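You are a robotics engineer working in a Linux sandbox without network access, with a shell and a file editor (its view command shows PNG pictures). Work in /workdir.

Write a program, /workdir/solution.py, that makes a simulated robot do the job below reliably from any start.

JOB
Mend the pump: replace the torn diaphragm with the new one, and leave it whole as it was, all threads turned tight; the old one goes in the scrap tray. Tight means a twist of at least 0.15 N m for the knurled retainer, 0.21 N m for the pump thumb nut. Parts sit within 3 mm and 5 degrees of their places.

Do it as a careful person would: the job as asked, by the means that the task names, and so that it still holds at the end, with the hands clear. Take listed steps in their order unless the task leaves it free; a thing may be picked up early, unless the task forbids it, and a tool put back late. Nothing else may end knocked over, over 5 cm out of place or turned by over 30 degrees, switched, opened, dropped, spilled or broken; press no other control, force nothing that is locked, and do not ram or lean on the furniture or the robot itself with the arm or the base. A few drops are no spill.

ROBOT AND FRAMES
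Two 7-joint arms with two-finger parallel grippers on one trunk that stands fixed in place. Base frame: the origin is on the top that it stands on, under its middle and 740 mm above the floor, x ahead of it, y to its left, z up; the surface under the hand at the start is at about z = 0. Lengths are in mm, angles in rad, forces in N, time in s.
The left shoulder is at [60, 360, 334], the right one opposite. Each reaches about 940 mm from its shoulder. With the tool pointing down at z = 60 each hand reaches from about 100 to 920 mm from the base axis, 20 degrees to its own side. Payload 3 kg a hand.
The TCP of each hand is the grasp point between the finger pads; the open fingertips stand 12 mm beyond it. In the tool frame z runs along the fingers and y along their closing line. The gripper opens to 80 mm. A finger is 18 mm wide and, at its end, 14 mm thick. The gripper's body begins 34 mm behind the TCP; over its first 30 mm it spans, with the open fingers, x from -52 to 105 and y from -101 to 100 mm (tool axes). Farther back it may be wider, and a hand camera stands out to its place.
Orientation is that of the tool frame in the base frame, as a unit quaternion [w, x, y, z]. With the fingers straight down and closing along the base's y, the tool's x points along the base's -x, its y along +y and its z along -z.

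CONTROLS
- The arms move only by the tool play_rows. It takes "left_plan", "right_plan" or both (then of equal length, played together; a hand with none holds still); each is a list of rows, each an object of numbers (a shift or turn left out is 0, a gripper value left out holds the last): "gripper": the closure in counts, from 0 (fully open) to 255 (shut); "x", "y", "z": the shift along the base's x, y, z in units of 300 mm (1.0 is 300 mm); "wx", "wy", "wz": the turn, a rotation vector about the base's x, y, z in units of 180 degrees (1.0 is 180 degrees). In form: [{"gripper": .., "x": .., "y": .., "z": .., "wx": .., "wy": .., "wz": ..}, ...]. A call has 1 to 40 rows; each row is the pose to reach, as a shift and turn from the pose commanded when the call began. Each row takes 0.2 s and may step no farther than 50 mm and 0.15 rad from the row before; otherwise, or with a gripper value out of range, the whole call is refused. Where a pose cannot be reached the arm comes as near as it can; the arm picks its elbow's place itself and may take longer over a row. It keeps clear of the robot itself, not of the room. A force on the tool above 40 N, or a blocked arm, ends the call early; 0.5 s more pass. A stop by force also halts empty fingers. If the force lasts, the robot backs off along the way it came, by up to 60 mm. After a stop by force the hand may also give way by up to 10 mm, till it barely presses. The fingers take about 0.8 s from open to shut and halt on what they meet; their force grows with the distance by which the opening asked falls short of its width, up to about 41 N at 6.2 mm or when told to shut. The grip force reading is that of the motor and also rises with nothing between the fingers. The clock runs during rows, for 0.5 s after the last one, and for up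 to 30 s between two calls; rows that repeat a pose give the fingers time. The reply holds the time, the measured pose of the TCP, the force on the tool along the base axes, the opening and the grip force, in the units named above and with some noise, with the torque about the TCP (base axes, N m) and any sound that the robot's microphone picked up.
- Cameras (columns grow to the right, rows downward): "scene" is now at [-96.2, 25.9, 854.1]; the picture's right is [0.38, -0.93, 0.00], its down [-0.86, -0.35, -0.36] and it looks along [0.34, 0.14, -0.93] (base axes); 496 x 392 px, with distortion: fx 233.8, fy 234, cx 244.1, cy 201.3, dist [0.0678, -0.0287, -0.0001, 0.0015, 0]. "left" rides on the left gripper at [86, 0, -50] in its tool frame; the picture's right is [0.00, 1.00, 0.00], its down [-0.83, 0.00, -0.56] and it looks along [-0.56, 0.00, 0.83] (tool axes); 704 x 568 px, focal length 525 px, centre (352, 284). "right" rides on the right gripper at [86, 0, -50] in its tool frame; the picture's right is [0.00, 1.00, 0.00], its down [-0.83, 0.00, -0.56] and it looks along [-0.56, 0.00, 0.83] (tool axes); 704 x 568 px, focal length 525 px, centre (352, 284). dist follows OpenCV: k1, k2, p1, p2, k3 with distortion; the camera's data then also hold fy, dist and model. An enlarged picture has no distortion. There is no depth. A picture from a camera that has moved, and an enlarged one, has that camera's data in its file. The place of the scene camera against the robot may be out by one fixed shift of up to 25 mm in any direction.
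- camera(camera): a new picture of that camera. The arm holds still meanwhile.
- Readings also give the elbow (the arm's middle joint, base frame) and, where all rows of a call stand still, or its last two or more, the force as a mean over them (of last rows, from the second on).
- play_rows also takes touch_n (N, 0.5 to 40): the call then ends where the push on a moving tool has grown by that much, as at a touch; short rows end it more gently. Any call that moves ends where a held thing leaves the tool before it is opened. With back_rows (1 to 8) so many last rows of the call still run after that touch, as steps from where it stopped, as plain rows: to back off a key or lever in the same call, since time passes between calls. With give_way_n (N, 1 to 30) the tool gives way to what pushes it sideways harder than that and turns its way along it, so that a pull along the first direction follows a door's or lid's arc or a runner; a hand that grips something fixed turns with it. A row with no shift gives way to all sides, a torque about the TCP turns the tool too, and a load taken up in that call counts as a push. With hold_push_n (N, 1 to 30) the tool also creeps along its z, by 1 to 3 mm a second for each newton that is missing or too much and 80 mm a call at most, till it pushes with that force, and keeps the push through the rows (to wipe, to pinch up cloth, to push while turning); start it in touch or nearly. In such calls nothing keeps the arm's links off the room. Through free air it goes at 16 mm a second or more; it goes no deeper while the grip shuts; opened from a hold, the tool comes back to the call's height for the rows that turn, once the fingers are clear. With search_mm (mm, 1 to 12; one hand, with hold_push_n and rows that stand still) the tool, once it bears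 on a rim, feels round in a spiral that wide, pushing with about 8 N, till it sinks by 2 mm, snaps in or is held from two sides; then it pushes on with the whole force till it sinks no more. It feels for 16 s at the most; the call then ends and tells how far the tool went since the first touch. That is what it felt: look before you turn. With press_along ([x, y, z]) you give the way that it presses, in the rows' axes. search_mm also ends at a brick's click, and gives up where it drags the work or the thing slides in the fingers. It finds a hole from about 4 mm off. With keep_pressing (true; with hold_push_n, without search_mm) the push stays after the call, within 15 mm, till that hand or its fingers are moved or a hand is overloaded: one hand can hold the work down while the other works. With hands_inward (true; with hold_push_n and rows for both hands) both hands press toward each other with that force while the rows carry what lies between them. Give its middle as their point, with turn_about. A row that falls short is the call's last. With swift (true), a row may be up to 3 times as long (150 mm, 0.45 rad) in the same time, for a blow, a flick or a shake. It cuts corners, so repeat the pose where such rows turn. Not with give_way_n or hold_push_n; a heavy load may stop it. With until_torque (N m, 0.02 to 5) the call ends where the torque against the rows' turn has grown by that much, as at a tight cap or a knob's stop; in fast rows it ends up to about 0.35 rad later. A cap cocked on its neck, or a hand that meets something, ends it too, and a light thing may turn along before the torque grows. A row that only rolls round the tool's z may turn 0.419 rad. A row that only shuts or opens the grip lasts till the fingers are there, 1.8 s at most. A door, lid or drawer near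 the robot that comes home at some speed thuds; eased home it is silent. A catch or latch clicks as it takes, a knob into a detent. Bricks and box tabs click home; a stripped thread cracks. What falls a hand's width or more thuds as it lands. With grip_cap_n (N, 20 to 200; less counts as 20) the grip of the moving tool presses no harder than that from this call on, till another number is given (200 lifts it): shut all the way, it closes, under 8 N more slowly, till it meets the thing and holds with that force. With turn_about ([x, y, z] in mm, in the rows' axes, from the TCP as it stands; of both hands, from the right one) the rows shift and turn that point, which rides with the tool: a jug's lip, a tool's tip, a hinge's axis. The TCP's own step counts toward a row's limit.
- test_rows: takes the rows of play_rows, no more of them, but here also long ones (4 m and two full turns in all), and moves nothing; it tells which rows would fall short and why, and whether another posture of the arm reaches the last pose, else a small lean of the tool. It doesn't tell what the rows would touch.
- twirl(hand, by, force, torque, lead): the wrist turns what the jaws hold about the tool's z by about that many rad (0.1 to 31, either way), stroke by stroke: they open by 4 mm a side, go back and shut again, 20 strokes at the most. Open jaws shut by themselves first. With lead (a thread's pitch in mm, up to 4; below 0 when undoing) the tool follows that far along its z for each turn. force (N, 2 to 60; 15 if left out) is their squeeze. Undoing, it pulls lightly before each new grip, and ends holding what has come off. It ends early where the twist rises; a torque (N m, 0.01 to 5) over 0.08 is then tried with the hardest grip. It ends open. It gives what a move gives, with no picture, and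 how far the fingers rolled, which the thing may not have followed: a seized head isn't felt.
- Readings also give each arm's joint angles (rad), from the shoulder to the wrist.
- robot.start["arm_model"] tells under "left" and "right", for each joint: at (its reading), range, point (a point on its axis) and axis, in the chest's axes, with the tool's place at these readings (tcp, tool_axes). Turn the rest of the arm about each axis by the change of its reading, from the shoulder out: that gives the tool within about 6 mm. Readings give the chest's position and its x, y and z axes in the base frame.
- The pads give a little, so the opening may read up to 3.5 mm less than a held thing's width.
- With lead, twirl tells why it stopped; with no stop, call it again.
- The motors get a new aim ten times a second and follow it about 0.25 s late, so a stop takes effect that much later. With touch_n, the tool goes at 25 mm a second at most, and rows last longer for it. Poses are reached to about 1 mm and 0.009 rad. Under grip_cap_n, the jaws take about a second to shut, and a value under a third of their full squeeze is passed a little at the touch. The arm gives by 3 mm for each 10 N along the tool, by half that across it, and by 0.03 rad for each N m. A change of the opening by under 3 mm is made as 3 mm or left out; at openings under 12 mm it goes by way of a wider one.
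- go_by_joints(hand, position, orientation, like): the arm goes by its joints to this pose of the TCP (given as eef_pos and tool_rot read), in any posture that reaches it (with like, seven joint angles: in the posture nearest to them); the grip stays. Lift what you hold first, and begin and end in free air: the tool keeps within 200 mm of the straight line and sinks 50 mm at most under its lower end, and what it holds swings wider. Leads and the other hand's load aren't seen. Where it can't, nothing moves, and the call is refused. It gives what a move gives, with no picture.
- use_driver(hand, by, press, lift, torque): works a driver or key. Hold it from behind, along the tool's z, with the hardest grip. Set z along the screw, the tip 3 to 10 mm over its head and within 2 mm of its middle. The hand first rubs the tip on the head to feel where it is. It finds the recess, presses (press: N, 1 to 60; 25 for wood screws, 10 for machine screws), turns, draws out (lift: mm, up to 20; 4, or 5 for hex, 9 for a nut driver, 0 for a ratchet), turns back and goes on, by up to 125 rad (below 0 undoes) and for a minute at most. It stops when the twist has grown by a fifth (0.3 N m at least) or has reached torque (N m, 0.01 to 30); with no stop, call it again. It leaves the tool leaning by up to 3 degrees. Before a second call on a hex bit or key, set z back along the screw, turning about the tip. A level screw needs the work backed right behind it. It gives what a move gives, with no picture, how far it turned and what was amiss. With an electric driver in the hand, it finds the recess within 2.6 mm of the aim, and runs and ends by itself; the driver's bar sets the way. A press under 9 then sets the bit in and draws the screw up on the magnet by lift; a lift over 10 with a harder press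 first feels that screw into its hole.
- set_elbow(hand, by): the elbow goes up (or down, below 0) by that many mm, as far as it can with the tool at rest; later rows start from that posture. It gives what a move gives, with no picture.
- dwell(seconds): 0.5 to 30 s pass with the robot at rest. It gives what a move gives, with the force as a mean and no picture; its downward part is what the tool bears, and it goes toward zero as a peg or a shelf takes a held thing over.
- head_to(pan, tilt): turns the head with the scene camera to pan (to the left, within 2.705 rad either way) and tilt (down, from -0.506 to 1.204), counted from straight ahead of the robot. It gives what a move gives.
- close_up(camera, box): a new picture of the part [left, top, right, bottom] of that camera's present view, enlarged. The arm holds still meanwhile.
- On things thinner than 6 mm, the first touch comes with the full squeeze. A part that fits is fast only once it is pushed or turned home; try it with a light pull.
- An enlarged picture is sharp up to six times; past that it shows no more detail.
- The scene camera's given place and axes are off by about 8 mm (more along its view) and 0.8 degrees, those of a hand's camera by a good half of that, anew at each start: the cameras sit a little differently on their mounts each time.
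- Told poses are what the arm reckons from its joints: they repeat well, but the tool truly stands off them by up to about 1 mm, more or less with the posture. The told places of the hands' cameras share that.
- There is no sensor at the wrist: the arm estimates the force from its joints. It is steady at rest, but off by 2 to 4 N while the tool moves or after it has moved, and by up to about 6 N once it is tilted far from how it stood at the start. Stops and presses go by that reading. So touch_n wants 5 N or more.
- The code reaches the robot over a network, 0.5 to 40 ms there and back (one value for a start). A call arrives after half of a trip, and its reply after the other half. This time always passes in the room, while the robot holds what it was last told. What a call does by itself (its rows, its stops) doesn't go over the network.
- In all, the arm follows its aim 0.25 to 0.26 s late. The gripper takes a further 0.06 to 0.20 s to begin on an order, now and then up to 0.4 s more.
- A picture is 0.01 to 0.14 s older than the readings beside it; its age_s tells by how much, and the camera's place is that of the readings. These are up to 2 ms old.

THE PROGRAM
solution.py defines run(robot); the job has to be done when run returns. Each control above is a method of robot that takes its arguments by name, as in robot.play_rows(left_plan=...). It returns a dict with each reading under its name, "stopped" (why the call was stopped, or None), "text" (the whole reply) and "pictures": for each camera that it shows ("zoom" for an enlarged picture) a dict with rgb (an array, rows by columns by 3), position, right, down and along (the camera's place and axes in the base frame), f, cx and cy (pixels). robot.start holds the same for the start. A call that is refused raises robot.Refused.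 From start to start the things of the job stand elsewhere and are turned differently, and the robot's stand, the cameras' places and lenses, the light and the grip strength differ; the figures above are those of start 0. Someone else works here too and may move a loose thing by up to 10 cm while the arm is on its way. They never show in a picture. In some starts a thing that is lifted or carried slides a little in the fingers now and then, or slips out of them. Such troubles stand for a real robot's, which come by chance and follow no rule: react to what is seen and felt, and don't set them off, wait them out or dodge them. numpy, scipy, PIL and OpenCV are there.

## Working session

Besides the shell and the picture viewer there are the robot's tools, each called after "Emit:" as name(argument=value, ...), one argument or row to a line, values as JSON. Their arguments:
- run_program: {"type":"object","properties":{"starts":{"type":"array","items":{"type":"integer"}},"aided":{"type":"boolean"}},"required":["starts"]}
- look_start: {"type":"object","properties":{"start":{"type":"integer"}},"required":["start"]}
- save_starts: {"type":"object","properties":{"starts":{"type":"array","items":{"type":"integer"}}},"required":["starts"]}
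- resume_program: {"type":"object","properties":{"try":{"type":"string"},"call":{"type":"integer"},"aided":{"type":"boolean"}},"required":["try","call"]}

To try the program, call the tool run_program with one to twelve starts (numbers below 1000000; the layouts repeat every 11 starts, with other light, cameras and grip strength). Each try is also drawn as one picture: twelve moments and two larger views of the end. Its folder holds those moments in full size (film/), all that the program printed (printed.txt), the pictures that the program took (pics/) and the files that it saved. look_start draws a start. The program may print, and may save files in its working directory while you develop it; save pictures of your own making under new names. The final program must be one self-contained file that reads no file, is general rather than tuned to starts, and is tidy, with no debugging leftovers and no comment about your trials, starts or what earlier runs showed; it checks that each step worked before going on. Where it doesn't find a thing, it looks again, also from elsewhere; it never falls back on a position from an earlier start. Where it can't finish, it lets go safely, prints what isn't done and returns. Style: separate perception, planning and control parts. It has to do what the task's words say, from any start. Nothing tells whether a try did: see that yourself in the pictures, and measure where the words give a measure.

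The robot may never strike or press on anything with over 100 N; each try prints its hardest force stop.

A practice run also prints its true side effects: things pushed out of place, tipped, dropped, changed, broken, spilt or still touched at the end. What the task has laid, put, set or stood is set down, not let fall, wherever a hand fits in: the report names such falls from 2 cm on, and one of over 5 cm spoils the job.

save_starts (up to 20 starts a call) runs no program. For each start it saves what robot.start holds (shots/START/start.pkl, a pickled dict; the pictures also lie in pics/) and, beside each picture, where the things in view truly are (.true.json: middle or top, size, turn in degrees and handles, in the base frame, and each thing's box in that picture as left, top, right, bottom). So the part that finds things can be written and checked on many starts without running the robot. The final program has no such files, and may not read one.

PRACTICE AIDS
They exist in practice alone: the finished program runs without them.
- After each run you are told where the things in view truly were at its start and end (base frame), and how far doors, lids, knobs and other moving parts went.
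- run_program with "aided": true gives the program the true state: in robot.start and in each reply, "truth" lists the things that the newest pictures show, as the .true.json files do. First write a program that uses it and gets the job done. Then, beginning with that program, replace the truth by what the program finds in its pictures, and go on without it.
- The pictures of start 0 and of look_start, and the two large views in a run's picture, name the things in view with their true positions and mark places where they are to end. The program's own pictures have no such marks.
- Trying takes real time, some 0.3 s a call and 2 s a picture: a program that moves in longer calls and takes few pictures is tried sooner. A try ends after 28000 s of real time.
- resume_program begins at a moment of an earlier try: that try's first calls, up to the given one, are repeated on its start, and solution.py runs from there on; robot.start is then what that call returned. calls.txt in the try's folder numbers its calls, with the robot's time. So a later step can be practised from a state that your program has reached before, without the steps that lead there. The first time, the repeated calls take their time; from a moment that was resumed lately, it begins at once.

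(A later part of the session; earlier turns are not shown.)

Emit:
run_program(
  starts=[124,125,126,127,128,129,130,131,132,133,134,145],
  aided=true,
)

```text
start 124: the program ran to its end; ended at 842 s after 425 calls; force stops 0; side effects: pump scrap was pushed out of place; picture: runs/038_start124/film.png
truly, at the start (base frame, mm): pump body middle [226.0, 144.0, 71.0], turned -47.0 degrees; new diaphragm middle [234.0, 503.0, 22.0], turned -76.0 degrees; chamber plate middle [195.0, 177.0, 90.0], turned -47.0 degrees; valve plate middle [195.0, 177.0, 102.0], turned -47.0 degrees; head gasket middle [195.0, 177.0, 109.0], turned -47.0 degrees; pump head middle [188.0, 170.0, 121.0], turned -47.0 degrees; pump thumb nut middle [165.0, 209.0, 139.0], turned -47.0 degrees; pump thumb nut middle [225.0, 145.0, 139.0], turned -47.0 degrees; pump leaflet middle [505.0, 194.0, 133.0], turned -94.0 degrees; green hose plug middle [460.0, 692.0, 15.0], turned -179.0 degrees; blue hose plug middle [426.0, 692.0, 15.0], turned -179.0 degrees; green hose plug middle [498.0, 692.0, 15.0], turned 0.0 degrees; blue hose plug middle [388.0, 692.0, 15.0], turned -177.0 degrees
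truly, at the end (base frame, mm): pump body middle [239.0, 66.0, 71.0], turned -60.0 degrees; new diaphragm middle [217.0, 104.0, 80.0], turned -120.0 degrees; torn diaphragm middle [73.0, -149.0, 6.0], turned -177.0 degrees; pump scrap top [78.0, -159.0, 4.0], turned -87.0 degrees; pump leaflet middle [505.0, 194.0, 133.0], turned -94.0 degrees; scrap tray middle [78.0, -159.0, 18.0], turned -87.0 degrees; blue hose plug middle [388.0, 692.0, 15.0], turned -177.0 degrees; blue hose plug middle [426.0, 692.0, 15.0], turned -179.0 degrees; green hose plug middle [460.0, 692.0, 15.0], turned -179.0 degrees; spares board middle [190.0, 534.0, 14.0], turned -76.0 degrees; sensor hose board middle [362.0, 766.0, 4.0], turned -90.0 degrees; green hose plug middle [498.0, 692.0, 15.0], turned 0.0 degrees; blue hose middle [407.0, 784.0, 11.0]; green hose middle [479.0, 784.0, 11.0]

start 125: the program ran to its end; ended at 799 s after 394 calls; force stops 2, the hardest at 50 N; side effects: none; picture: runs/038_start125/film.png
truly, at the start (base frame, mm): pump body middle [112.0, 191.0, 71.0], turned -150.0 degrees; new diaphragm middle [182.0, 499.0, 22.0], turned -94.0 degrees; chamber plate middle [151.0, 214.0, 90.0], turned -150.0 degrees; valve plate middle [151.0, 214.0, 102.0], turned -150.0 degrees; head gasket middle [151.0, 214.0, 109.0], turned -150.0 degrees; pump head middle [146.0, 223.0, 121.0], turned -150.0 degrees; pump thumb nut middle [189.0, 236.0, 139.0], turned -150.0 degrees; pump thumb nut middle [113.0, 192.0, 139.0], turned -150.0 degrees; pump scrap top [184.0, -112.0, 4.0], turned -73.0 degrees; pump leaflet middle [488.0, 170.0, 133.0], turned -90.0 degrees; blue hose plug middle [426.0, 692.0, 15.0], turned -179.0 degrees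; green hose plug middle [460.0, 692.0, 15.0], turned -179.0 degrees; blue hose plug middle [388.0, 692.0, 15.0], turned -177.0 degrees; green hose plug middle [498.0, 692.0, 15.0], turned 0.0 degrees; red hose plug middle [354.0, 692.0, 15.0], turned -180.0 degrees; spares board middle [150.0, 541.0, 14.0], turned -94.0 degrees
truly, at the end (base frame, mm): pump body middle [220.0, 91.0, 71.0], turned -81.0 degrees; new diaphragm middle [213.0, 135.0, 80.0], turned 146.0 degrees; chamber plate middle [425.0, -141.0, 41.0], turned -90.0 degrees; valve plate middle [425.0, -140.0, 29.0], turned -90.0 degrees; head gasket middle [425.0, -140.0, 22.0], turned -90.0 degrees; pump head middle [414.0, -140.0, 10.0], turned -90.0 degrees; pump thumb nut middle [311.0, -110.0, 9.0], turned -110.0 degrees; torn diaphragm middle [191.0, -104.0, 6.0], turned -151.0 degrees; pump scrap top [184.0, -112.0, 4.0], turned -73.0 degrees; pump leaflet middle [488.0, 170.0, 133.0], turned -90.0 degrees; scrap tray middle [184.0, -112.0, 18.0], turned -73.0 degrees; red hose plug middle [354.0, 692.0, 15.0], turned -180.0 degrees; blue hose plug middle [388.0, 692.0, 15.0], turned -177.0 degrees; sensor hose board middle [362.0, 765.0, 4.0], turned -90.0 degrees; blue hose middle [407.0, 784.0, 11.0]; spares board middle [150.0, 541.0, 14.0], turned -94.0 degrees

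start 126: the program ran to its end; ended at 1121 s after 839 calls; force stops 0; side effects: pump scrap was pushed out of place; picture: runs/038_start126/film.png
truly, at the start (base frame, mm): pump body middle [161.0, 175.0, 71.0], turned -106.0 degrees; new diaphragm middle [232.0, 508.0, 22.0], turned -86.0 degrees; chamber plate middle [174.0, 218.0, 90.0], turned -106.0 degrees; valve plate middle [174.0, 218.0, 102.0], turned -106.0 degrees; head gasket middle [174.0, 218.0, 109.0], turned -106.0 degrees; pump head middle [164.0, 221.0, 121.0], turned -106.0 degrees; pump thumb nut middle [186.0, 260.0, 139.0], turned -106.0 degrees; pump thumb nut middle [161.0, 176.0, 139.0], turned -106.0 degrees; pump scrap top [144.0, -67.0, 4.0], turned -100.0 degrees; pump leaflet middle [443.0, 268.0, 133.0], turned -84.0 degrees
truly, at the end (base frame, mm): pump body middle [257.0, 85.0, 71.0], turned -71.0 degrees; new diaphragm middle [232.0, 508.0, 22.0], turned -86.0 degrees; chamber plate middle [410.0, -109.0, 41.0], turned -108.0 degrees; head gasket middle [409.0, -109.0, 22.0], turned -108.0 degrees; pump head middle [399.0, -107.0, 10.0], turned -107.0 degrees; knurled retainer middle [210.0, 97.0, 21.0], turned 105.0 degrees; pump thumb nut middle [376.0, -51.0, 9.0], turned -106.0 degrees; pump thumb nut middle [280.0, -91.0, 9.0], turned -108.0 degrees; torn diaphragm middle [242.0, 128.0, 80.0], turned -71.0 degrees; pump scrap top [135.0, 50.0, 8.0], turned -87.0 degrees; scrap tray middle [134.0, 50.0, 22.0], turned -87.0 degrees; pump leaflet middle [443.0, 268.0, 133.0], turned -84.0 degrees; red hose plug middle [354.0, 742.0, 15.0], turned -180.0 degrees; yellow hose plug middle [282.0, 742.0, 15.0], turned -178.0 degrees; blue hose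 plug middle [388.0, 742.0, 15.0], turned -177.0 degrees; blue hose plug middle [426.0, 742.0, 15.0], turned -179.0 degrees

start 127: the program ran to its end; ended at 1121 s after 769 calls; force stops 0; side effects: none; picture: runs/038_start127/film.png
truly, at the start (base frame, mm): pump body middle [206.0, 155.0, 71.0], turned -52.0 degrees; chamber plate middle [178.0, 190.0, 90.0], turned -52.0 degrees; head gasket middle [178.0, 190.0, 109.0], turned -52.0 degrees; pump head middle [170.0, 184.0, 121.0], turned -52.0 degrees; pump thumb nut middle [151.0, 224.0, 139.0], turned -52.0 degrees; pump thumb nut middle [205.0, 155.0, 139.0], turned -52.0 degrees; pump scrap top [140.0, -116.0, 4.0], turned -93.0 degrees; pump leaflet middle [485.0, 188.0, 133.0], turned -86.0 degrees
truly, at the end (base frame, mm):

start 128: the program ran to its end; ended at 791 s after 401 calls; force stops 0; side effects: none; picture: runs/038_start128/film.png
truly, at the start (base frame, mm): pump body middle [147.0, 150.0, 71.0], turned -99.0 degrees; new diaphragm middle [195.0, 464.0, 22.0], turned -103.0 degrees; chamber plate middle [154.0, 195.0, 90.0], turned -99.0 degrees; valve plate middle [154.0, 195.0, 102.0], turned -99.0 degrees; head gasket middle [154.0, 195.0, 109.0], turned -99.0 degrees; pump head middle [144.0, 196.0, 121.0], turned -99.0 degrees; pump thumb nut middle [160.0, 238.0, 139.0], turned -99.0 degrees; pump thumb nut middle [147.0, 151.0, 139.0], turned -99.0 degrees; pump scrap top [155.0, -106.0, 4.0], turned -70.0 degrees; pump leaflet middle [505.0, 159.0, 133.0], turned -84.0 degrees; blue hose plug middle [388.0, 692.0, 15.0], turned -177.0 degrees; blue hose plug middle [426.0, 692.0, 15.0], turned -179.0 degrees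; red hose plug middle [354.0, 692.0, 15.0], turned -180.0 degrees; green hose plug middle [460.0, 692.0, 15.0], turned -179.0 degrees; red hose plug middle [316.0, 692.0, 15.0], turned 0.0 degrees; green hose plug middle [498.0, 692.0, 15.0], turned 0.0 degrees
truly, at the end (base frame, mm): pump body middle [242.0, 66.0, 71.0], turned -67.0 degrees; new diaphragm middle [223.0, 107.0, 80.0], turned -150.0 degrees; chamber plate middle [513.0, -171.0, 8.0], turned -73.0 degrees; valve plate middle [415.0, -131.0, 29.0], turned -90.0 degrees; head gasket middle [415.0, -131.0, 22.0], turned -90.0 degrees; pump head middle [407.0, -131.0, 10.0], turned -90.0 degrees; knurled retainer middle [577.0, -131.0, 7.0], turned -34.0 degrees; pump thumb nut middle [352.0, -161.0, 9.0], turned -108.0 degrees; pump thumb nut middle [288.0, -100.0, 9.0], turned -109.0 degrees; torn diaphragm middle [156.0, -96.0, 6.0], turned -168.0 degrees; pump scrap top [155.0, -106.0, 4.0], turned -70.0 degrees; scrap tray middle [155.0, -106.0, 18.0], turned -70.0 degrees; pump leaflet middle [505.0, 159.0, 133.0], turned -84.0 degrees; red hose plug middle [316.0, 692.0, 15.0], turned 0.0 degrees; red hose plug middle [354.0, 692.0, 15.0], turned -180.0 degrees; blue hose plug middle [388.0, 692.0, 15.0], turned -177.0 degrees

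start 129: the program ran to its end; ended at 677 s after 339 calls; force stops 0; side effects: none; picture: runs/038_start129/film.png
truly, at the start (base frame, mm): pump body middle [235.0, 79.0, 71.0], turned -83.0 degrees; new diaphragm middle [208.0, 511.0, 22.0], turned -66.0 degrees; chamber plate middle [229.0, 124.0, 90.0], turned -83.0 degrees; valve plate middle [229.0, 124.0, 102.0], turned -83.0 degrees; head gasket middle [229.0, 124.0, 109.0], turned -83.0 degrees; pump head middle [220.0, 122.0, 121.0], turned -83.0 degrees; pump thumb nut middle [224.0, 167.0, 139.0], turned -83.0 degrees; pump thumb nut middle [235.0, 80.0, 139.0], turned -83.0 degrees; pump scrap top [127.0, -140.0, 4.0], turned -90.0 degrees; pump leaflet middle [499.0, 214.0, 133.0], turned -78.0 degrees
truly, at the end (base frame, mm): pump body middle [236.0, 79.0, 71.0], turned -83.0 degrees; new diaphragm middle [230.0, 123.0, 80.0], turned 173.0 degrees; chamber plate middle [387.0, -49.0, 41.0], turned -90.0 degrees; valve plate middle [386.0, -49.0, 29.0], turned -90.0 degrees; head gasket middle [386.0, -49.0, 22.0], turned -90.0 degrees; pump head middle [375.0, -49.0, 10.0], turned -90.0 degrees; knurled retainer middle [408.0, -161.0, 7.0], turned -66.0 degrees; pump thumb nut middle [344.0, -161.0, 9.0], turned -108.0 degrees; pump thumb nut middle [281.0, -90.0, 9.0], turned -110.0 degrees; pump leaflet middle [499.0, 214.0, 133.0], turned -78.0 degrees; scrap tray middle [127.0, -140.0, 18.0], turned -90.0 degrees; sensor hose board middle [362.0, 765.0, 4.0], turned -90.0 degrees; spares board middle [161.0, 532.0, 14.0], turned -66.0 degrees; green hose middle [479.0, 783.0, 11.0]

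start 130: the program ran to its end; ended at 765 s after 395 calls; force stops 0; side effects: none; picture: runs/038_start130/film.png
truly, at the start (base frame, mm): pump body middle [187.0, 120.0, 71.0], turned -120.0 degrees; new diaphragm middle [221.0, 490.0, 22.0], turned -97.0 degrees; chamber plate middle [210.0, 159.0, 90.0], turned -120.0 degrees; valve plate middle [210.0, 159.0, 102.0], turned -120.0 degrees; head gasket middle [210.0, 159.0, 109.0], turned -120.0 degrees; pump head middle [201.0, 164.0, 121.0], turned -120.0 degrees; pump thumb nut middle [232.0, 197.0, 139.0], turned -120.0 degrees; pump thumb nut middle [188.0, 120.0, 139.0], turned -120.0 degrees; pump scrap top [151.0, -109.0, 4.0], turned -106.0 degrees; pump leaflet middle [498.0, 192.0, 133.0], turned -87.0 degrees; green hose plug middle [460.0, 692.0, 15.0], turned -179.0 degrees; blue hose plug middle [426.0, 692.0, 15.0], turned -179.0 degrees; green hose plug middle [498.0, 692.0, 15.0], turned 0.0 degrees; blue hose plug middle [388.0, 692.0, 15.0], turned -177.0 degrees; red hose plug middle [354.0, 692.0, 15.0], turned -180.0 degrees; spares board middle [191.0, 534.0, 14.0], turned -97.0 degrees
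truly, at the end (base frame, mm): pump body middle [234.0, 93.0, 71.0], turned -93.0 degrees; new diaphragm middle [237.0, 138.0, 80.0], turned 75.0 degrees; chamber plate middle [496.0, -170.0, 8.0], turned -90.0 degrees; valve plate middle [398.0, -120.0, 29.0], turned -90.0 degrees; head gasket middle [399.0, -120.0, 22.0], turned -90.0 degrees; pump head middle [390.0, -120.0, 10.0], turned -90.0 degrees; knurled retainer middle [480.0, -90.0, 7.0], turned -48.0 degrees; pump thumb nut middle [352.0, -171.0, 9.0], turned -107.0 degrees; pump thumb nut middle [288.0, -100.0, 9.0], turned -106.0 degrees; torn diaphragm middle [152.0, -99.0, 6.0], turned 170.0 degrees; pump scrap top [151.0, -109.0, 4.0], turned -106.0 degrees; pump leaflet middle [498.0, 192.0, 133.0], turned -87.0 degrees; scrap tray middle [151.0, -109.0, 18.0], turned -106.0 degrees; red hose plug middle [354.0, 692.0, 15.0], turned -180.0 degrees; blue hose plug middle [388.0, 692.0, 15.0], turned -177.0 degrees; blue hose plug middle [426.0, 692.0, 15.0], turned -179.0 degrees

start 131: the program ran to its end; ended at 872 s after 455 calls; force stops 0; side effects: none; picture: runs/038_start131/film.png
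truly, at the start (base frame, mm): pump body middle [207.0, 282.0, 71.0], turned -95.0 degrees; new diaphragm middle [159.0, 479.0, 22.0], turned -108.0 degrees; chamber plate middle [211.0, 327.0, 90.0], turned -95.0 degrees; valve plate middle [211.0, 327.0, 102.0], turned -95.0 degrees; head gasket middle [211.0, 327.0, 109.0], turned -95.0 degrees; pump head middle [201.0, 328.0, 121.0], turned -95.0 degrees; pump thumb nut middle [215.0, 371.0, 139.0], turned -95.0 degrees; pump thumb nut middle [207.0, 283.0, 139.0], turned -95.0 degrees; pump leaflet middle [457.0, 220.0, 133.0], turned -93.0 degrees; yellow hose plug middle [244.0, 692.0, 15.0], turned -179.0 degrees; yellow hose middle [262.0, 783.0, 11.0]; yellow hose plug middle [282.0, 692.0, 15.0], turned -178.0 degrees; red hose plug middle [316.0, 692.0, 15.0], turned 0.0 degrees; red hose middle [335.0, 784.0, 11.0]; red hose plug middle [354.0, 692.0, 15.0], turned -180.0 degrees; sensor hose board middle [362.0, 766.0, 4.0], turned -90.0 degrees
truly, at the end (base frame, mm): pump body middle [222.0, 70.0, 71.0], turned -90.0 degrees; new diaphragm middle [222.0, 116.0, 80.0], turned -57.0 degrees; chamber plate middle [389.0, -60.0, 41.0], turned -90.0 degrees; valve plate middle [389.0, -60.0, 29.0], turned -90.0 degrees; head gasket middle [391.0, -60.0, 22.0], turned -90.0 degrees; pump head middle [382.0, -60.0, 10.0], turned -90.0 degrees; pump leaflet middle [457.0, 220.0, 133.0], turned -93.0 degrees; scrap tray middle [153.0, -134.0, 18.0], turned -98.0 degrees; red hose plug middle [316.0, 692.0, 15.0], turned 0.0 degrees; red hose plug middle [354.0, 692.0, 15.0], turned -180.0 degrees; yellow hose plug middle [282.0, 692.0, 15.0], turned -178.0 degrees; yellow hose plug middle [244.0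, 692.0, 15.0], turned -179.0 degrees; sensor hose board middle [362.0, 766.0, 4.0], turned -90.0 degrees; red hose middle [335.0, 784.0, 11.0]; blue hose middle [407.0, 784.0, 11.0]; spares board middle [138.0, 528.0, 14.0], turned -108.0 degrees

start 132: the program ran to its end; ended at 1120 s after 978 calls; force stops 0; side effects: none; picture: runs/038_start132/film.png
truly, at the start (base frame, mm): pump body middle [163.0, 174.0, 71.0], turned -131.0 degrees; chamber plate middle [192.0, 208.0, 90.0], turned -131.0 degrees; valve plate middle [192.0, 208.0, 102.0], turned -131.0 degrees; head gasket middle [192.0, 208.0, 109.0], turned -131.0 degrees; pump head middle [185.0, 214.0, 121.0], turned -131.0 degrees; pump thumb nut middle [221.0, 241.0, 139.0], turned -131.0 degrees; pump thumb nut middle [163.0, 175.0, 139.0], turned -131.0 degrees; pump scrap top [162.0, -61.0, 4.0], turned -120.0 degrees; pump leaflet middle [443.0, 209.0, 133.0], turned -76.0 degrees; blue hose plug middle [426.0, 742.0, 15.0], turned -179.0 degrees; green hose plug middle [460.0, 742.0, 15.0], turned -179.0 degrees
truly, at the end (base frame, mm): pump body middle [265.0, 108.0, 71.0], turned -79.0 degrees; new diaphragm middle [223.0, 505.0, 22.0], turned -86.0 degrees; chamber plate middle [464.0, -80.0, 41.0], turned -90.0 degrees; valve plate middle [464.0, -81.0, 29.0], turned -91.0 degrees; head gasket middle [464.0, -81.0, 22.0], turned -91.0 degrees; pump head middle [455.0, -81.0, 10.0], turned -91.0 degrees; knurled retainer middle [600.0, -107.0, 7.0], turned 132.0 degrees; pump thumb nut middle [392.0, -110.0, 9.0], turned -110.0 degrees; pump thumb nut middle [288.0, -100.0, 9.0], turned -109.0 degrees; torn diaphragm middle [257.0, 152.0, 80.0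], turned -79.0 degrees; pump scrap top [158.0, -70.0, 4.0], turned -124.0 degrees; soft goods tote middle [362.0, -340.0, 45.0], turned -90.0 degrees; teal t-shirt middle [353.0, -337.0, 36.0], its own corners (two of the hem, then the upper outer ends) [[357.0, -416.0, 5.0], [349.0, -344.0, 5.0], [451.0, -288.0, 5.0], [276.0, -392.0, 5.0]], the middle of its top edge [376.0, -253.0, 9.0], 20% lying open; pump leaflet middle [443.0, 209.0, 133.0], turned -76.0 degrees; red hose plug middle [354.0, 742.0, 15.0], turned -180.0 degrees; blue hose plug middle [388.0, 742.0, 15.0], turned -177.0 degrees

start 133: the program ran to its end; ended at 822 s after 426 calls; force stops 0; side effects: none; picture: runs/038_start133/film.png
truly, at the start (base frame, mm): pump body middle [144.0, 142.0, 71.0], turned -76.0 degrees; new diaphragm middle [160.0, 484.0, 22.0], turned -108.0 degrees; chamber plate middle [133.0, 185.0, 90.0], turned -76.0 degrees; valve plate middle [133.0, 185.0, 102.0], turned -76.0 degrees; head gasket middle [133.0, 185.0, 109.0], turned -76.0 degrees; pump head middle [124.0, 183.0, 121.0], turned -76.0 degrees; pump thumb nut middle [123.0, 228.0, 139.0], turned -76.0 degrees; pump thumb nut middle [144.0, 143.0, 139.0], turned -76.0 degrees; pump leaflet middle [479.0, 218.0, 133.0], turned -80.0 degrees; green hose plug middle [460.0, 692.0, 15.0], turned -179.0 degrees; blue hose plug middle [426.0, 692.0, 15.0], turned -179.0 degrees; green hose plug middle [498.0, 692.0, 15.0], turned 0.0 degrees; blue hose plug middle [388.0, 692.0, 15.0], turned -177.0 degrees; red hose plug middle [354.0, 692.0, 15.0], turned -180.0 degrees; red hose plug middle [316.0, 692.0, 15.0], turned 0.0 degrees; yellow hose plug middle [282.0, 692.0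, 15.0], turned -178.0 degrees
truly, at the end (base frame, mm): pump body middle [240.0, 79.0, 71.0], turned -53.0 degrees; new diaphragm middle [212.0, 115.0, 80.0], turned 47.0 degrees; chamber plate middle [464.0, -79.0, 8.0], turned -72.0 degrees; valve plate middle [414.0, -171.0, 29.0], turned -89.0 degrees; head gasket middle [414.0, -171.0, 22.0], turned -89.0 degrees; pump head middle [407.0, -171.0, 10.0], turned -90.0 degrees; knurled retainer middle [497.0, -169.0, 7.0], turned -57.0 degrees; pump thumb nut middle [361.0, -50.0, 9.0], turned -107.0 degrees; pump thumb nut middle [311.0, -121.0, 9.0], turned -110.0 degrees; scrap tray middle [182.0, -117.0, 18.0], turned -102.0 degrees; pump leaflet middle [479.0, 218.0, 133.0], turned -80.0 degrees; red hose plug middle [316.0, 692.0, 15.0], turned 0.0 degrees; red hose plug middle [354.0, 692.0, 15.0], turned -180.0 degrees; yellow hose plug middle [282.0, 692.0, 15.0], turned -178.0 degrees; blue hose plug middle [388.0, 692.0, 15.0], turned -177.0 degrees; yellow hose plug middle [244.0, 692.0, 15.0], turned -179.0 degrees

start 134: the program ran to its end; ended at 779 s after 392 calls; force stops 2, the hardest at 40 N; side effects: none; picture: runs/038_start134/film.png
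truly, at the start (base frame, mm): pump body middle [176.0, 100.0, 71.0], turned -60.0 degrees; new diaphragm middle [217.0, 489.0, 22.0], turned -105.0 degrees; chamber plate middle [154.0, 139.0, 90.0], turned -60.0 degrees; head gasket middle [154.0, 139.0, 109.0], turned -60.0 degrees; pump head middle [145.0, 134.0, 121.0], turned -60.0 degrees; pump thumb nut middle [132.0, 177.0, 139.0], turned -60.0 degrees; pump thumb nut middle [175.0, 101.0, 139.0], turned -60.0 degrees; pump scrap top [136.0, -129.0, 4.0], turned -119.0 degrees; pump leaflet middle [480.0, 223.0, 133.0], turned -79.0 degrees; green hose plug middle [460.0, 692.0, 15.0], turned -179.0 degrees; blue hose plug middle [426.0, 692.0, 15.0], turned -179.0 degrees; green hose plug middle [498.0, 692.0, 15.0], turned 0.0 degrees; blue hose plug middle [388.0, 692.0, 15.0], turned -177.0 degrees; red hose plug middle [354.0, 692.0, 15.0], turned -180.0 degrees; red hose plug middle [316.0, 692.0, 15.0], turned 0.0 degrees; yellow hose plug middle [282.0, 692.0, 15.0], turned -178.0 degrees
truly, at the end (base frame, mm): pump body middle [278.0, -3.0, 71.0], turned -51.0 degrees; new diaphragm middle [251.0, 32.0, 80.0], turned -116.0 degrees; chamber plate middle [468.0, -159.0, 41.0], turned -107.0 degrees; valve plate middle [466.0, -159.0, 29.0], turned -107.0 degrees; head gasket middle [465.0, -159.0, 22.0], turned -107.0 degrees; pump head middle [455.0, -156.0, 10.0], turned -107.0 degrees; knurled retainer middle [479.0, -70.0, 7.0], turned -31.0 degrees; pump thumb nut middle [432.0, -99.0, 9.0], turned -91.0 degrees; pump thumb nut middle [352.0, -160.0, 9.0], turned -109.0 degrees; torn diaphragm middle [137.0, -122.0, 6.0], turned -166.0 degrees; pump scrap top [135.0, -130.0, 4.0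], turned -120.0 degrees; scrap tray middle [135.0, -130.0, 18.0], turned -120.0 degrees; pump leaflet middle [480.0, 223.0, 133.0], turned -79.0 degrees; red hose plug middle [316.0, 692.0, 15.0], turned 0.0 degrees; red hose plug middle [354.0, 692.0, 15.0], turned -180.0 degrees; yellow hose plug middle [282.0, 692.0, 15.0], turned -178.0 degrees

start 145: the program ran to its end; ended at 798 s after 397 calls; force stops 2, the hardest at 40 N; side effects: none; picture: runs/038_start145/film.png
truly, at the start (base frame, mm): pump body middle [176.0, 100.0, 71.0], turned -60.0 degrees; chamber plate middle [154.0, 139.0, 90.0], turned -60.0 degrees; head gasket middle [154.0, 139.0, 109.0], turned -60.0 degrees; pump head middle [145.0, 134.0, 121.0], turned -60.0 degrees; pump thumb nut middle [132.0, 177.0, 139.0], turned -60.0 degrees; pump thumb nut middle [175.0, 101.0, 139.0], turned -60.0 degrees; pump scrap top [136.0, -129.0, 4.0], turned -119.0 degrees; pump leaflet middle [480.0, 223.0, 133.0], turned -79.0 degrees; red hose plug middle [354.0, 692.0, 15.0], turned -180.0 degrees; blue hose plug middle [388.0, 692.0, 15.0], turned -177.0 degrees; red hose plug middle [316.0, 692.0, 15.0], turned 0.0 degrees; blue hose plug middle [426.0, 692.0, 15.0], turned -179.0 degrees; green hose plug middle [460.0, 692.0, 15.0], turned -179.0 degrees; green hose plug middle [498.0, 692.0, 15.0], turned 0.0 degrees
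truly, at the end (base frame, mm): pump body middle [293.0, -35.0, 71.0], turned -53.0 degrees; new diaphragm middle [265.0, 1.0, 80.0], turned -96.0 degrees; chamber plate middle [512.0, -170.0, 41.0], turned -91.0 degrees; pump head middle [503.0, -169.0, 10.0], turned -90.0 degrees; pump thumb nut middle [472.0, -99.0, 9.0], turned -109.0 degrees; pump thumb nut middle [393.0, -169.0, 9.0], turned -105.0 degrees; torn diaphragm middle [136.0, -117.0, 6.0], turned 170.0 degrees; pump scrap top [136.0, -129.0, 4.0], turned -119.0 degrees; scrap tray middle [136.0, -129.0, 18.0], turned -119.0 degrees; pump leaflet middle [480.0, 223.0, 133.0], turned -79.0 degrees; red hose plug middle [316.0, 692.0, 15.0], turned 0.0 degrees; red hose plug middle [354.0, 692.0, 15.0], turned -180.0 degrees; yellow hose plug middle [282.0, 692.0, 15.0], turned -178.0 degrees; yellow hose plug middle [244.0, 692.0, 15.0], turned -179.0 degrees; green hose plug middle [460.0, 692.0, 15.0], turned -179.0 degrees; sensor hose board middle [362.0, 766.0, 4.0], turned -90.0 degrees
```

```bash
cd /workdir; ls runs | tail -30; for s in 124 126; do echo == $s; grep -E "PRINT|DROP|WATCH|TIPPINGS|shove|scrap tray" runs/038_start$s/log.txt | cut -c1-190 | tail -50; done
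```

```text
036_start106
036_start107
036_start108
036_start109
036_start110
036_start111
037_start112
037_start113
037_start114
037_start115
037_start116
037_start117
037_start118
037_start119
037_start120
037_start121
037_start122
037_start123
038_start124
038_start125
038_start126
038_start127
038_start128
038_start129
038_start130
038_start131
038_start132
038_start133
038_start134
038_start145
== 124
    9.3    seek_near scrap tray [130.5 -129.3 0.0] y-7.0 t0.0 sup 0.93 n 220
    9.3    seek_near scrap tray [130.5 -129.3 0.0] y-7.0 t0.0 sup 0.93 n 220
    9.3  find scrap tray [130.5 -129.3 0.0] y-7.0 t0.0 TRUTH [129.0 -132.0 0] y-97 tNone [ -0.   -0.  -10.7]
   62.5    seek_near scrap tray [126.1 -134.3 0.0] y-7.0 t0.0 sup 0.91 n 221
  369.1 PRINT Trouble: the chamber plate slipped out of the fingers.
  381.4    seek_near scrap tray [76.5 -160.9 0.0] y3.4 t0.0 sup 1.00 n 160
  381.4    seek_near scrap tray [76.5 -160.9 -0.0] y3.4 t0.0 sup 1.00 n 160
  381.4  find scrap tray [76.5 -160.9 0.0] y3.4 t0.0 TRUTH [78.0 -159.0 0] y-87 tNone [ -1.5  -2.2 -11.7]
  423.9 shove chamber plate
  451.5 PRINT Trouble: the chamber plate had to be shoved into the open.
  469.4    seek_near scrap tray [76.9 -161.1 0.0] y3.5 t0.0 sup 1.00 n 160
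  469.4    seek_near scrap tray [76.9 -161.1 0.0] y3.5 t0.0 sup 1.00 n 160
  469.4  find scrap tray [76.9 -161.1 0.0] y3.5 t0.0 TRUTH [78.0 -159.0 0] y-87 tNone [ -1.5  -2.2 -11.7]
  703.2    seek_near scrap tray [77.7 -160.6 0.0] y3.4 t0.0 sup 0.85 n 137
  703.2  expect scrap tray [77.7 -160.6 0.0] y3.4 t0.0 TRUTH [78.0 -159.0 0] y-87 tNone 
  711.5    seek_near scrap tray [77.7 -160.5 0.0] y3.4 t0.0 sup 1.00 n 137
  711.5  expect scrap tray [77.7 -160.5 0.0] y3.4 t0.0 TRUTH [78.0 -159.0 0] y-87 tNone 
  765.1 DROP new diaphragm [350. 150. 300.]
  767.3 PRINT Trouble: forced slip.
  778.6 WATCH new diaphragm [([349.0, 150.0, 2.0], 63.0, 0, [0.0, 4.0])]
  842.2 WATCH new diaphragm [([217.0, 104.0, 80.0], -120.0, 0, [78.0, 82.0])]
== 126
    9.5    seek_near scrap tray [152.5 -74.1 0.0] y-10.0 t0.0 sup 0.83 n 220
    9.5    seek_near scrap tray [152.5 -74.1 0.0] y-10.0 t0.0 sup 0.84 n 220
    9.5  find scrap tray [152.5 -74.1 0.0] y-10.0 t0.0 TRUTH [144.0 -67.0 0] y-100 tNone [-0.   0.   7.3]
   68.0    seek_near scrap tray [148.8 -66.4 0.0] y-10.0 t0.0 sup 0.70 n 220
  502.4 DROP retainer [227.  23. 130.]
  504.6 PRINT Trouble: forced slip.
  512.0 WATCH retainer [([217.0, -93.0, 7.0], 9.0, 180, [0.0, 13.0])]
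  519.2    seek_near scrap tray [141.6 -71.0 0.0] y-12.8 t0.0 sup 0.94 n 160
  519.2    seek_near scrap tray [141.6 -71.0 0.0] y-12.8 t0.0 sup 0.94 n 160
  519.2  find scrap tray [141.6 -71.0 0.0] y-12.8 t0.0 TRUTH [140.0 -73.0 0] y-103 tNone [ 3.2 -0.   9. ]
  587.3 DROP retainer [227.  23. 130.]
  589.8 PRINT Trouble: forced slip.
  597.6 WATCH retainer [([210.0, 97.0, 21.0], 105.0, 90, [3.0, 40.0])]
  604.7    seek_near scrap tray [133.3 54.4 0.0] y2.4 t0.0 sup 0.68 n 214
  604.7    seek_near scrap tray [133.1 53.5 0.0] y3.2 t0.0 sup 0.67 n 214
  604.7  find scrap tray [133.3 54.4 0.0] y2.4 t0.0 TRUTH [134.0 51.0 0] y-87 tNone [ 3.2 -0.   9. ]
  713.8 PRINT Trouble: the fingers met something on their way down.
  730.2    seek_near scrap tray [135.8 51.5 0.0] y2.5 t0.0 sup 0.74 n 160
  730.2    seek_near scrap tray [134.9 53.2 0.0] y4.2 t0.0 sup 0.74 n 160
  730.2  find scrap tray [135.8 51.5 0.0] y2.5 t0.0 TRUTH [135.0 50.0 0] y-87 tNone [ 3.2 -0.   9. ]
  923.3 PRINT Trouble: the fingers met something on their way down.
  942.9    seek_near scrap tray [135.0 52.8 0.0] y4.1 t0.0 sup 0.74 n 160
  942.9    seek_near scrap tray [135.0 52.8 0.0] y4.1 t0.0 sup 0.74 n 160
  942.9  find scrap tray [135.0 52.8 0.0] y4.1 t0.0 TRUTH [135.0 50.0 0] y-87 tNone [ 3.2 -0.   9. ]
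 1121.0 PRINT Traceback (most recent call last):
```

```bash
cd /workdir; cat dev/w.sh; grep -nE "WATCH|STEP|PRINT|stop" runs/038_start124/log.txt | cut -c1-200 | head -70; echo; . dev/w.sh; w 038_start126 519 605 200 90
```

```text
w () 
{ 
    awk -v a=$2 -v b=$3 '$1>=a&&$1<=b' runs/$1/log.txt | grep -v "seek_near\|camera" | sed -e 's/stopped in row \([0-9]*\) ([a-z]* hand): /STOP\1 /' -e 's/the force on the tool changed by as much as was asked[^[]*/touch /' -e 's/  */ /g' -e 's/ play / /' -e 's/, / /g' -e 's/Tz [-0-9.]* //' | cut -c1-${4:-190} | awk '{k=$0; sub(/^ *[0-9.]+ #[0-9]+ /,"",k); if (substr(k,1,40)!=p) print; p=substr(k,1,40)}' | head -${5:-14}
}
1:    0.0 STEP 0 bring the pump within reach cpu 1
65:   62.5 STEP 1 take off the thumb nut cpu 21
103:  166.4    #67 play r 9 t [288.6 -100.4 15.9] y-90.2 t0.1 F [-1.0, 1.1, 1.9] Tz 0.04 w 27.7 stopped in row 9 (right hand): the force on the tool changed by as much as was asked; the   
110:  169.9 STEP 2 take off the thumb nut cpu 23
148:  268.7    #101 play r 9 t [351.9 -169.6 15.0] y-90.2 t0.1 F [-1.4, -1.2, -0.3] Tz 0.17 w 27.7 stopped in row 9 (right hand): the force on the tool changed by as much as was asked; the   
155:  272.2 STEP 3 take off the pump head cpu 26
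173:  295.4    #119 play r 8 t [399.9 -110.1 14.5] y-90.1 t0.2 F [-1.3, 0.8, -3.2] Tz -0.07 w 49.8 stopped in row 8 (right hand): the force on the tool changed by as much as was asked; the   
180:  299.0 STEP 4 take off the head gasket cpu 28
198:  321.0    #137 play r 14 t [399.5 -111.0 24.6] y-90.2 t0.0 F [-1.9, -0.2, 2.5] Tz 0.1 w 55.4 stopped in row 10 (right hand): the force on the tool changed by as much as was asked; the  
205:  324.6 STEP 5 take off the valve plate cpu 29
224:  350.9    #157 play r 20 t [398.8 -110.9 37.1] y-90.2 t0.1 F [-0.2, -1.1, 0.9] Tz -0.02 w 47.6 stopped in row 9 (right hand): the force on the tool changed by as much as was asked; the   
231:  354.4 STEP 6 take off the chamber plate cpu 30
246:  369.1    #172 play r 14  [287.8 -86.6 184.8] y-60.3 t0.3 F [-1.2, 1.0, -1.2] Tz -0.03 w 47.6 stopped in row 6 (right hand): the held thing left the tool; the commanded pose is now the  [0.763, -
247:  369.1 PRINT Trouble: the chamber plate slipped out of the fingers.
299:  451.5 PRINT Trouble: the chamber plate had to be shoved into the open.
355:  548.7    #274 play r 26 t [398.7 -111.8 50.3] y-89.9 t12.1 F [-1.5, 0.5, 0.3] Tz 0.17 w 56.0 stopped in row 9 (right hand): the force on the tool changed by as much as was asked; the   
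362:  552.3 STEP 7 take off the retainer cpu 69
411:  681.4    #319 play r 9 t [520.2 -170.0 13.9] y-73.0 t0.2 F [0.1, -0.2, -0.3] Tz 0.09 w 26.0 stopped in row 9 (right hand): the force on the tool changed by as much as was asked; the   
418:  685.0 STEP 8 scrap the torn diaphragm cpu 71
445:  711.5 STEP 9 fetch the new diaphragm cpu 72
498:  767.3 PRINT Trouble: forced slip.
507:  778.6 WATCH new diaphragm [([349.0, 150.0, 2.0], 63.0, 0, [0.0, 4.0])]
521:  803.0 STEP 10 fit the new diaphragm cpu 77
536:  834.8    #418 play r 8 t [216.4 103.9 100.4] y-25.7 t0.2 F [0.4, 0.4, 0.2] Tz 0.02 w 50.7 stopped in row 8 (right hand): the force on the tool changed by as much as was asked; the   
540:  838.6    #421 play r 7 t [216.2 104.1 90.5] y-25.7 t0.2 F [-0.5, 1.3, 2.6] Tz 0.12 w 50.7 stopped in row 7 (right hand): the force on the tool changed by as much as was asked; the   
546:  842.2 WATCH new diaphragm [([217.0, 104.0, 80.0], -120.0, 0, [78.0, 82.0])]

 519.2 #224 r 6 [192.0 -66.5 355.3] y179.9 t34.1 F [-0.5 0.1 -2.6] w 75.8 
 519.2 find scrap tray [141.6 -71.0 0.0] y-12.8 t0.0 TRUTH [140.0 -73.0 0] y-103 tNone [ 3.2 -0. 9. ]
 519.2 locate retainer
 521.2 #227 r 6 [270.2 23.4 355.2] y179.9 t34.1 F [-0.4 1.1 -2.9] w 75.8 
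 521.2 HINT [220.0 -90.8 0.0] y-89.9 t0.0 0.93
 525.0 #230 r 15 [241.8 -54.6 216.4] y-120.7 t33.9 F [-0.3 2.3 0.3] w 75.8 [0.745 -0.042 0.286 2.403 0.01 1.37 -0.012]
 529.0 #233 r 17 [259.7 -132.7 212.9] y-46.2 t5.7 F [-1.5 2.1 0.3] w 75.8 [0.869 -0.592 0.023 2.974 -0.124 0.771 -1.36]
 533.8 #236 r 21 [172.2 -76.4 210.0] y179.5 t5.1 F [-0.8 2.0 -1.9] w 75.8 [0.728 -0.627 0.51 2.944 0.517 0.845 0.796]
 535.1 #237 r 4 [164.5 -75.2 212.8] y164.9 t6.0 F [-1.0 1.4 -0.8] w 75.8 
 536.4 #238 set_ r 0 [164.4 -75.3 212.8] y164.9 t6.0 F [-1.2 1.8 -0.3] w 75.8 ['right hand out of reach approached as far as the arm can: row 1'] [1.084 -0.586 0.113 2.964 0.236 0.791 1.272]
 536.4 FALLEN retainer 3 [220. -91.] [218.1 -92.1 0.0] y-89.9 t0.0 mid [218.1 -92.1 6.5] sup 0.74 tint 0.83 [([217.0 -93.0 7.0] 9.0 180)]
 545.1 #241 r 20 [222.0 -49.2 216.5] y-94.8 t34.0 F [-1.0 2.7 0.2] w 75.8 [1.152 -0.072 0.028 2.445 -0.171 1.344 -0.218]
 549.0 #244 r 17 [272.0 -112.0 212.9] y-20.1 t5.7 F [-3.1 1.0 -1.1] w 75.8 [1.171 -0.538 -0.325 2.923 -0.389 0.737 -1.613]
 553.8 #247 r 21 [161.5 -103.2 212.3] y-169.7 t5.9 F [0.5 1.3 1.7] w 75.8 [0.953 -0.686 0.246 3.007 0.311 0.888 0.754]
 554.7 #248 r 2 [161.6 -103.1 212.5] y-169.5 t6.0 F [0.6 1.5 1.6] w 75.8 
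 554.7 FALLEN retainer 3 [218. -92.] [218.0 -92.3 0.0] y-89.9 t0.0 mid [218. -92.3 6.5] sup 0.67 tint 0.83 [([217.0 -93.0 7.0] 9.0 180)]
 554.7 pick_up retainer
 562.8 #251 r 16 [224.2 -76.4 97.1] y-112.4 t12.1 F [-0.5 2.2 2.5] w 75.8 [0.934 -0.017 0.12 2.813 -0.054 0.555 -0.077]
 563.9 #252 r 1 [224.2 -76.5 97.1] y-112.4 t12.1 F [-0.5 2.2 2.3] w 39.8 
 564.8 #253 r 2 [224.2 -76.4 97.1] y-112.4 t12.1 F [-0.4 2.2 2.4] w 39.8 
 570.6 #254 r 40 t [220.1 -86.4 48.7] y-112.3 t12.0 F [-0.7 1.7 0.6] w 39.8 STOP27 touch 
 571.4 #255 r 1 [220.5 -86.7 47.4] y-112.3 t12.0 F [-0.4 1.6 0.7] w 39.8 
 574.6 #256 r 14 t [220.8 -86.2 19.7] y-112.3 t12.0 F [-1.2 1.4 -0.5] w 39.8 
 580.1 #257 r 1 [220.9 -86.2 19.8] y-112.3 t12.0 F [-1.4 1.5 -0.3] w 28.2 
 580.1 took [2.5 0.0 -20.8] y0.0 t12.0
 583.2 #258 r 13 [220.4 -86.8 184.4] y-112.4 t12.0 F [0.0 1.6 -1.1] w 28.2 [0.92 -0.337 0.143 2.822 0.024 0.862 -0.148]
 586.0 #260 r 11 [229.1 29.0 189.7] y-89.8 t25.8 F [-1.6 1.2 -1.3] w 28.2 [1.511 -0.178 -0.25 2.813 0.908 0.113 -1.203]
 587.3 #261 r 4 [228.7 27.9 130.1] y-89.9 t25.7 F [-2.9 0.9 -0.8] w 28.2 
 587.3 DROP retainer [227. 23. 130.]
 588.7 #262 r 2 [228.9 27.4 130.9] y-89.8 t25.9 F [-2.4 0.2 0.3] w 32.2 
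 589.8 #263 r 3 [228.9 27.4 130.9] y-89.8 t25.9 F [-2.3 0.3 0.4] w 32.2 
 589.8 PRINT Trouble: forced slip.
 589.8 recover retainer
 590.9 #264 r 2 [228.9 27.4 130.9] y-89.8 t25.9 F [-2.4 0.4 0.4] w 54.2 
 592.4 #266 r 5 [228.2 26.7 185.4] y-89.8 t25.9 F [-0.8 1.4 1.0] w 54.2 
 592.4 review_pump retainer
 593.5 #267 r 2 [228.4 27.5 185.6] y-89.8 t26.0 F [-1.3 1.4 1.4] w 76.2 
 594.3 #268 set_ r 0 [228.4 27.5 185.6] y-89.8 t26.0 F [-1.4 1.3 1.6] w 76.2 ['right hand out of reach approached as far as the arm can: row 1'] [1.623 -0.173 -0.36 2.813 0.935 0.096 -1.232]
 597.6 #270 r 14 [245.2 133.3 179.4] y-27.9 t0.2 F [-1.8 1.0 0.3] w 76.2 [1.384 0.166 -0.171 2.295 0.049 0.684 -1.478]
 597.6 WATCH retainer [([210.0 97.0 21.0] 105.0 90 [3.0 40.0])]
 603.0 #273 r 21 [195.5 -34.4 327.4] y-154.9 t28.3 F [-0.5 1.5 -1.3] w 76.2 [1.18 -0.44 -0.197 2.522 0.342 1.34 0.447]
 604.7 #274 r 6 [185.4 -67.7 355.4] y-179.9 t34.0 F [1.2 0.8 -2.6] w 76.2 
 604.7 find scrap tray [133.3 54.4 0.0] y2.4 t0.0 TRUTH [134.0 51.0 0] y-87 tNone [ 3.2 -0. 9. ]
 604.7 locate retainer
```

```bash
cd /workdir; ls runs/038_start124 runs/038_start124/film; cat runs/038_start124/printed.txt | tail -30 | cut -c1-250
```

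```text
runs/038_start124:
calls.txt
ck01_37.bin
ck02_71.bin
ck03_105.bin
ck04_123.bin
ck05_141.bin
ck06_161.bin
ck07_278.bin
ck08_323.bin
ck09_339.bin
ck10_404.bin
film
film.png
log.txt
pics
printed.txt
solution.py

runs/038_start124/film:
00_0s.png
01_40s.png
02_74s.png
03_97s.png
04_136s.png
05_199s.png
06_256s.png
07_358s.png
08_456s.png
09_570s.png
10_786s.png
11_842s.png
```

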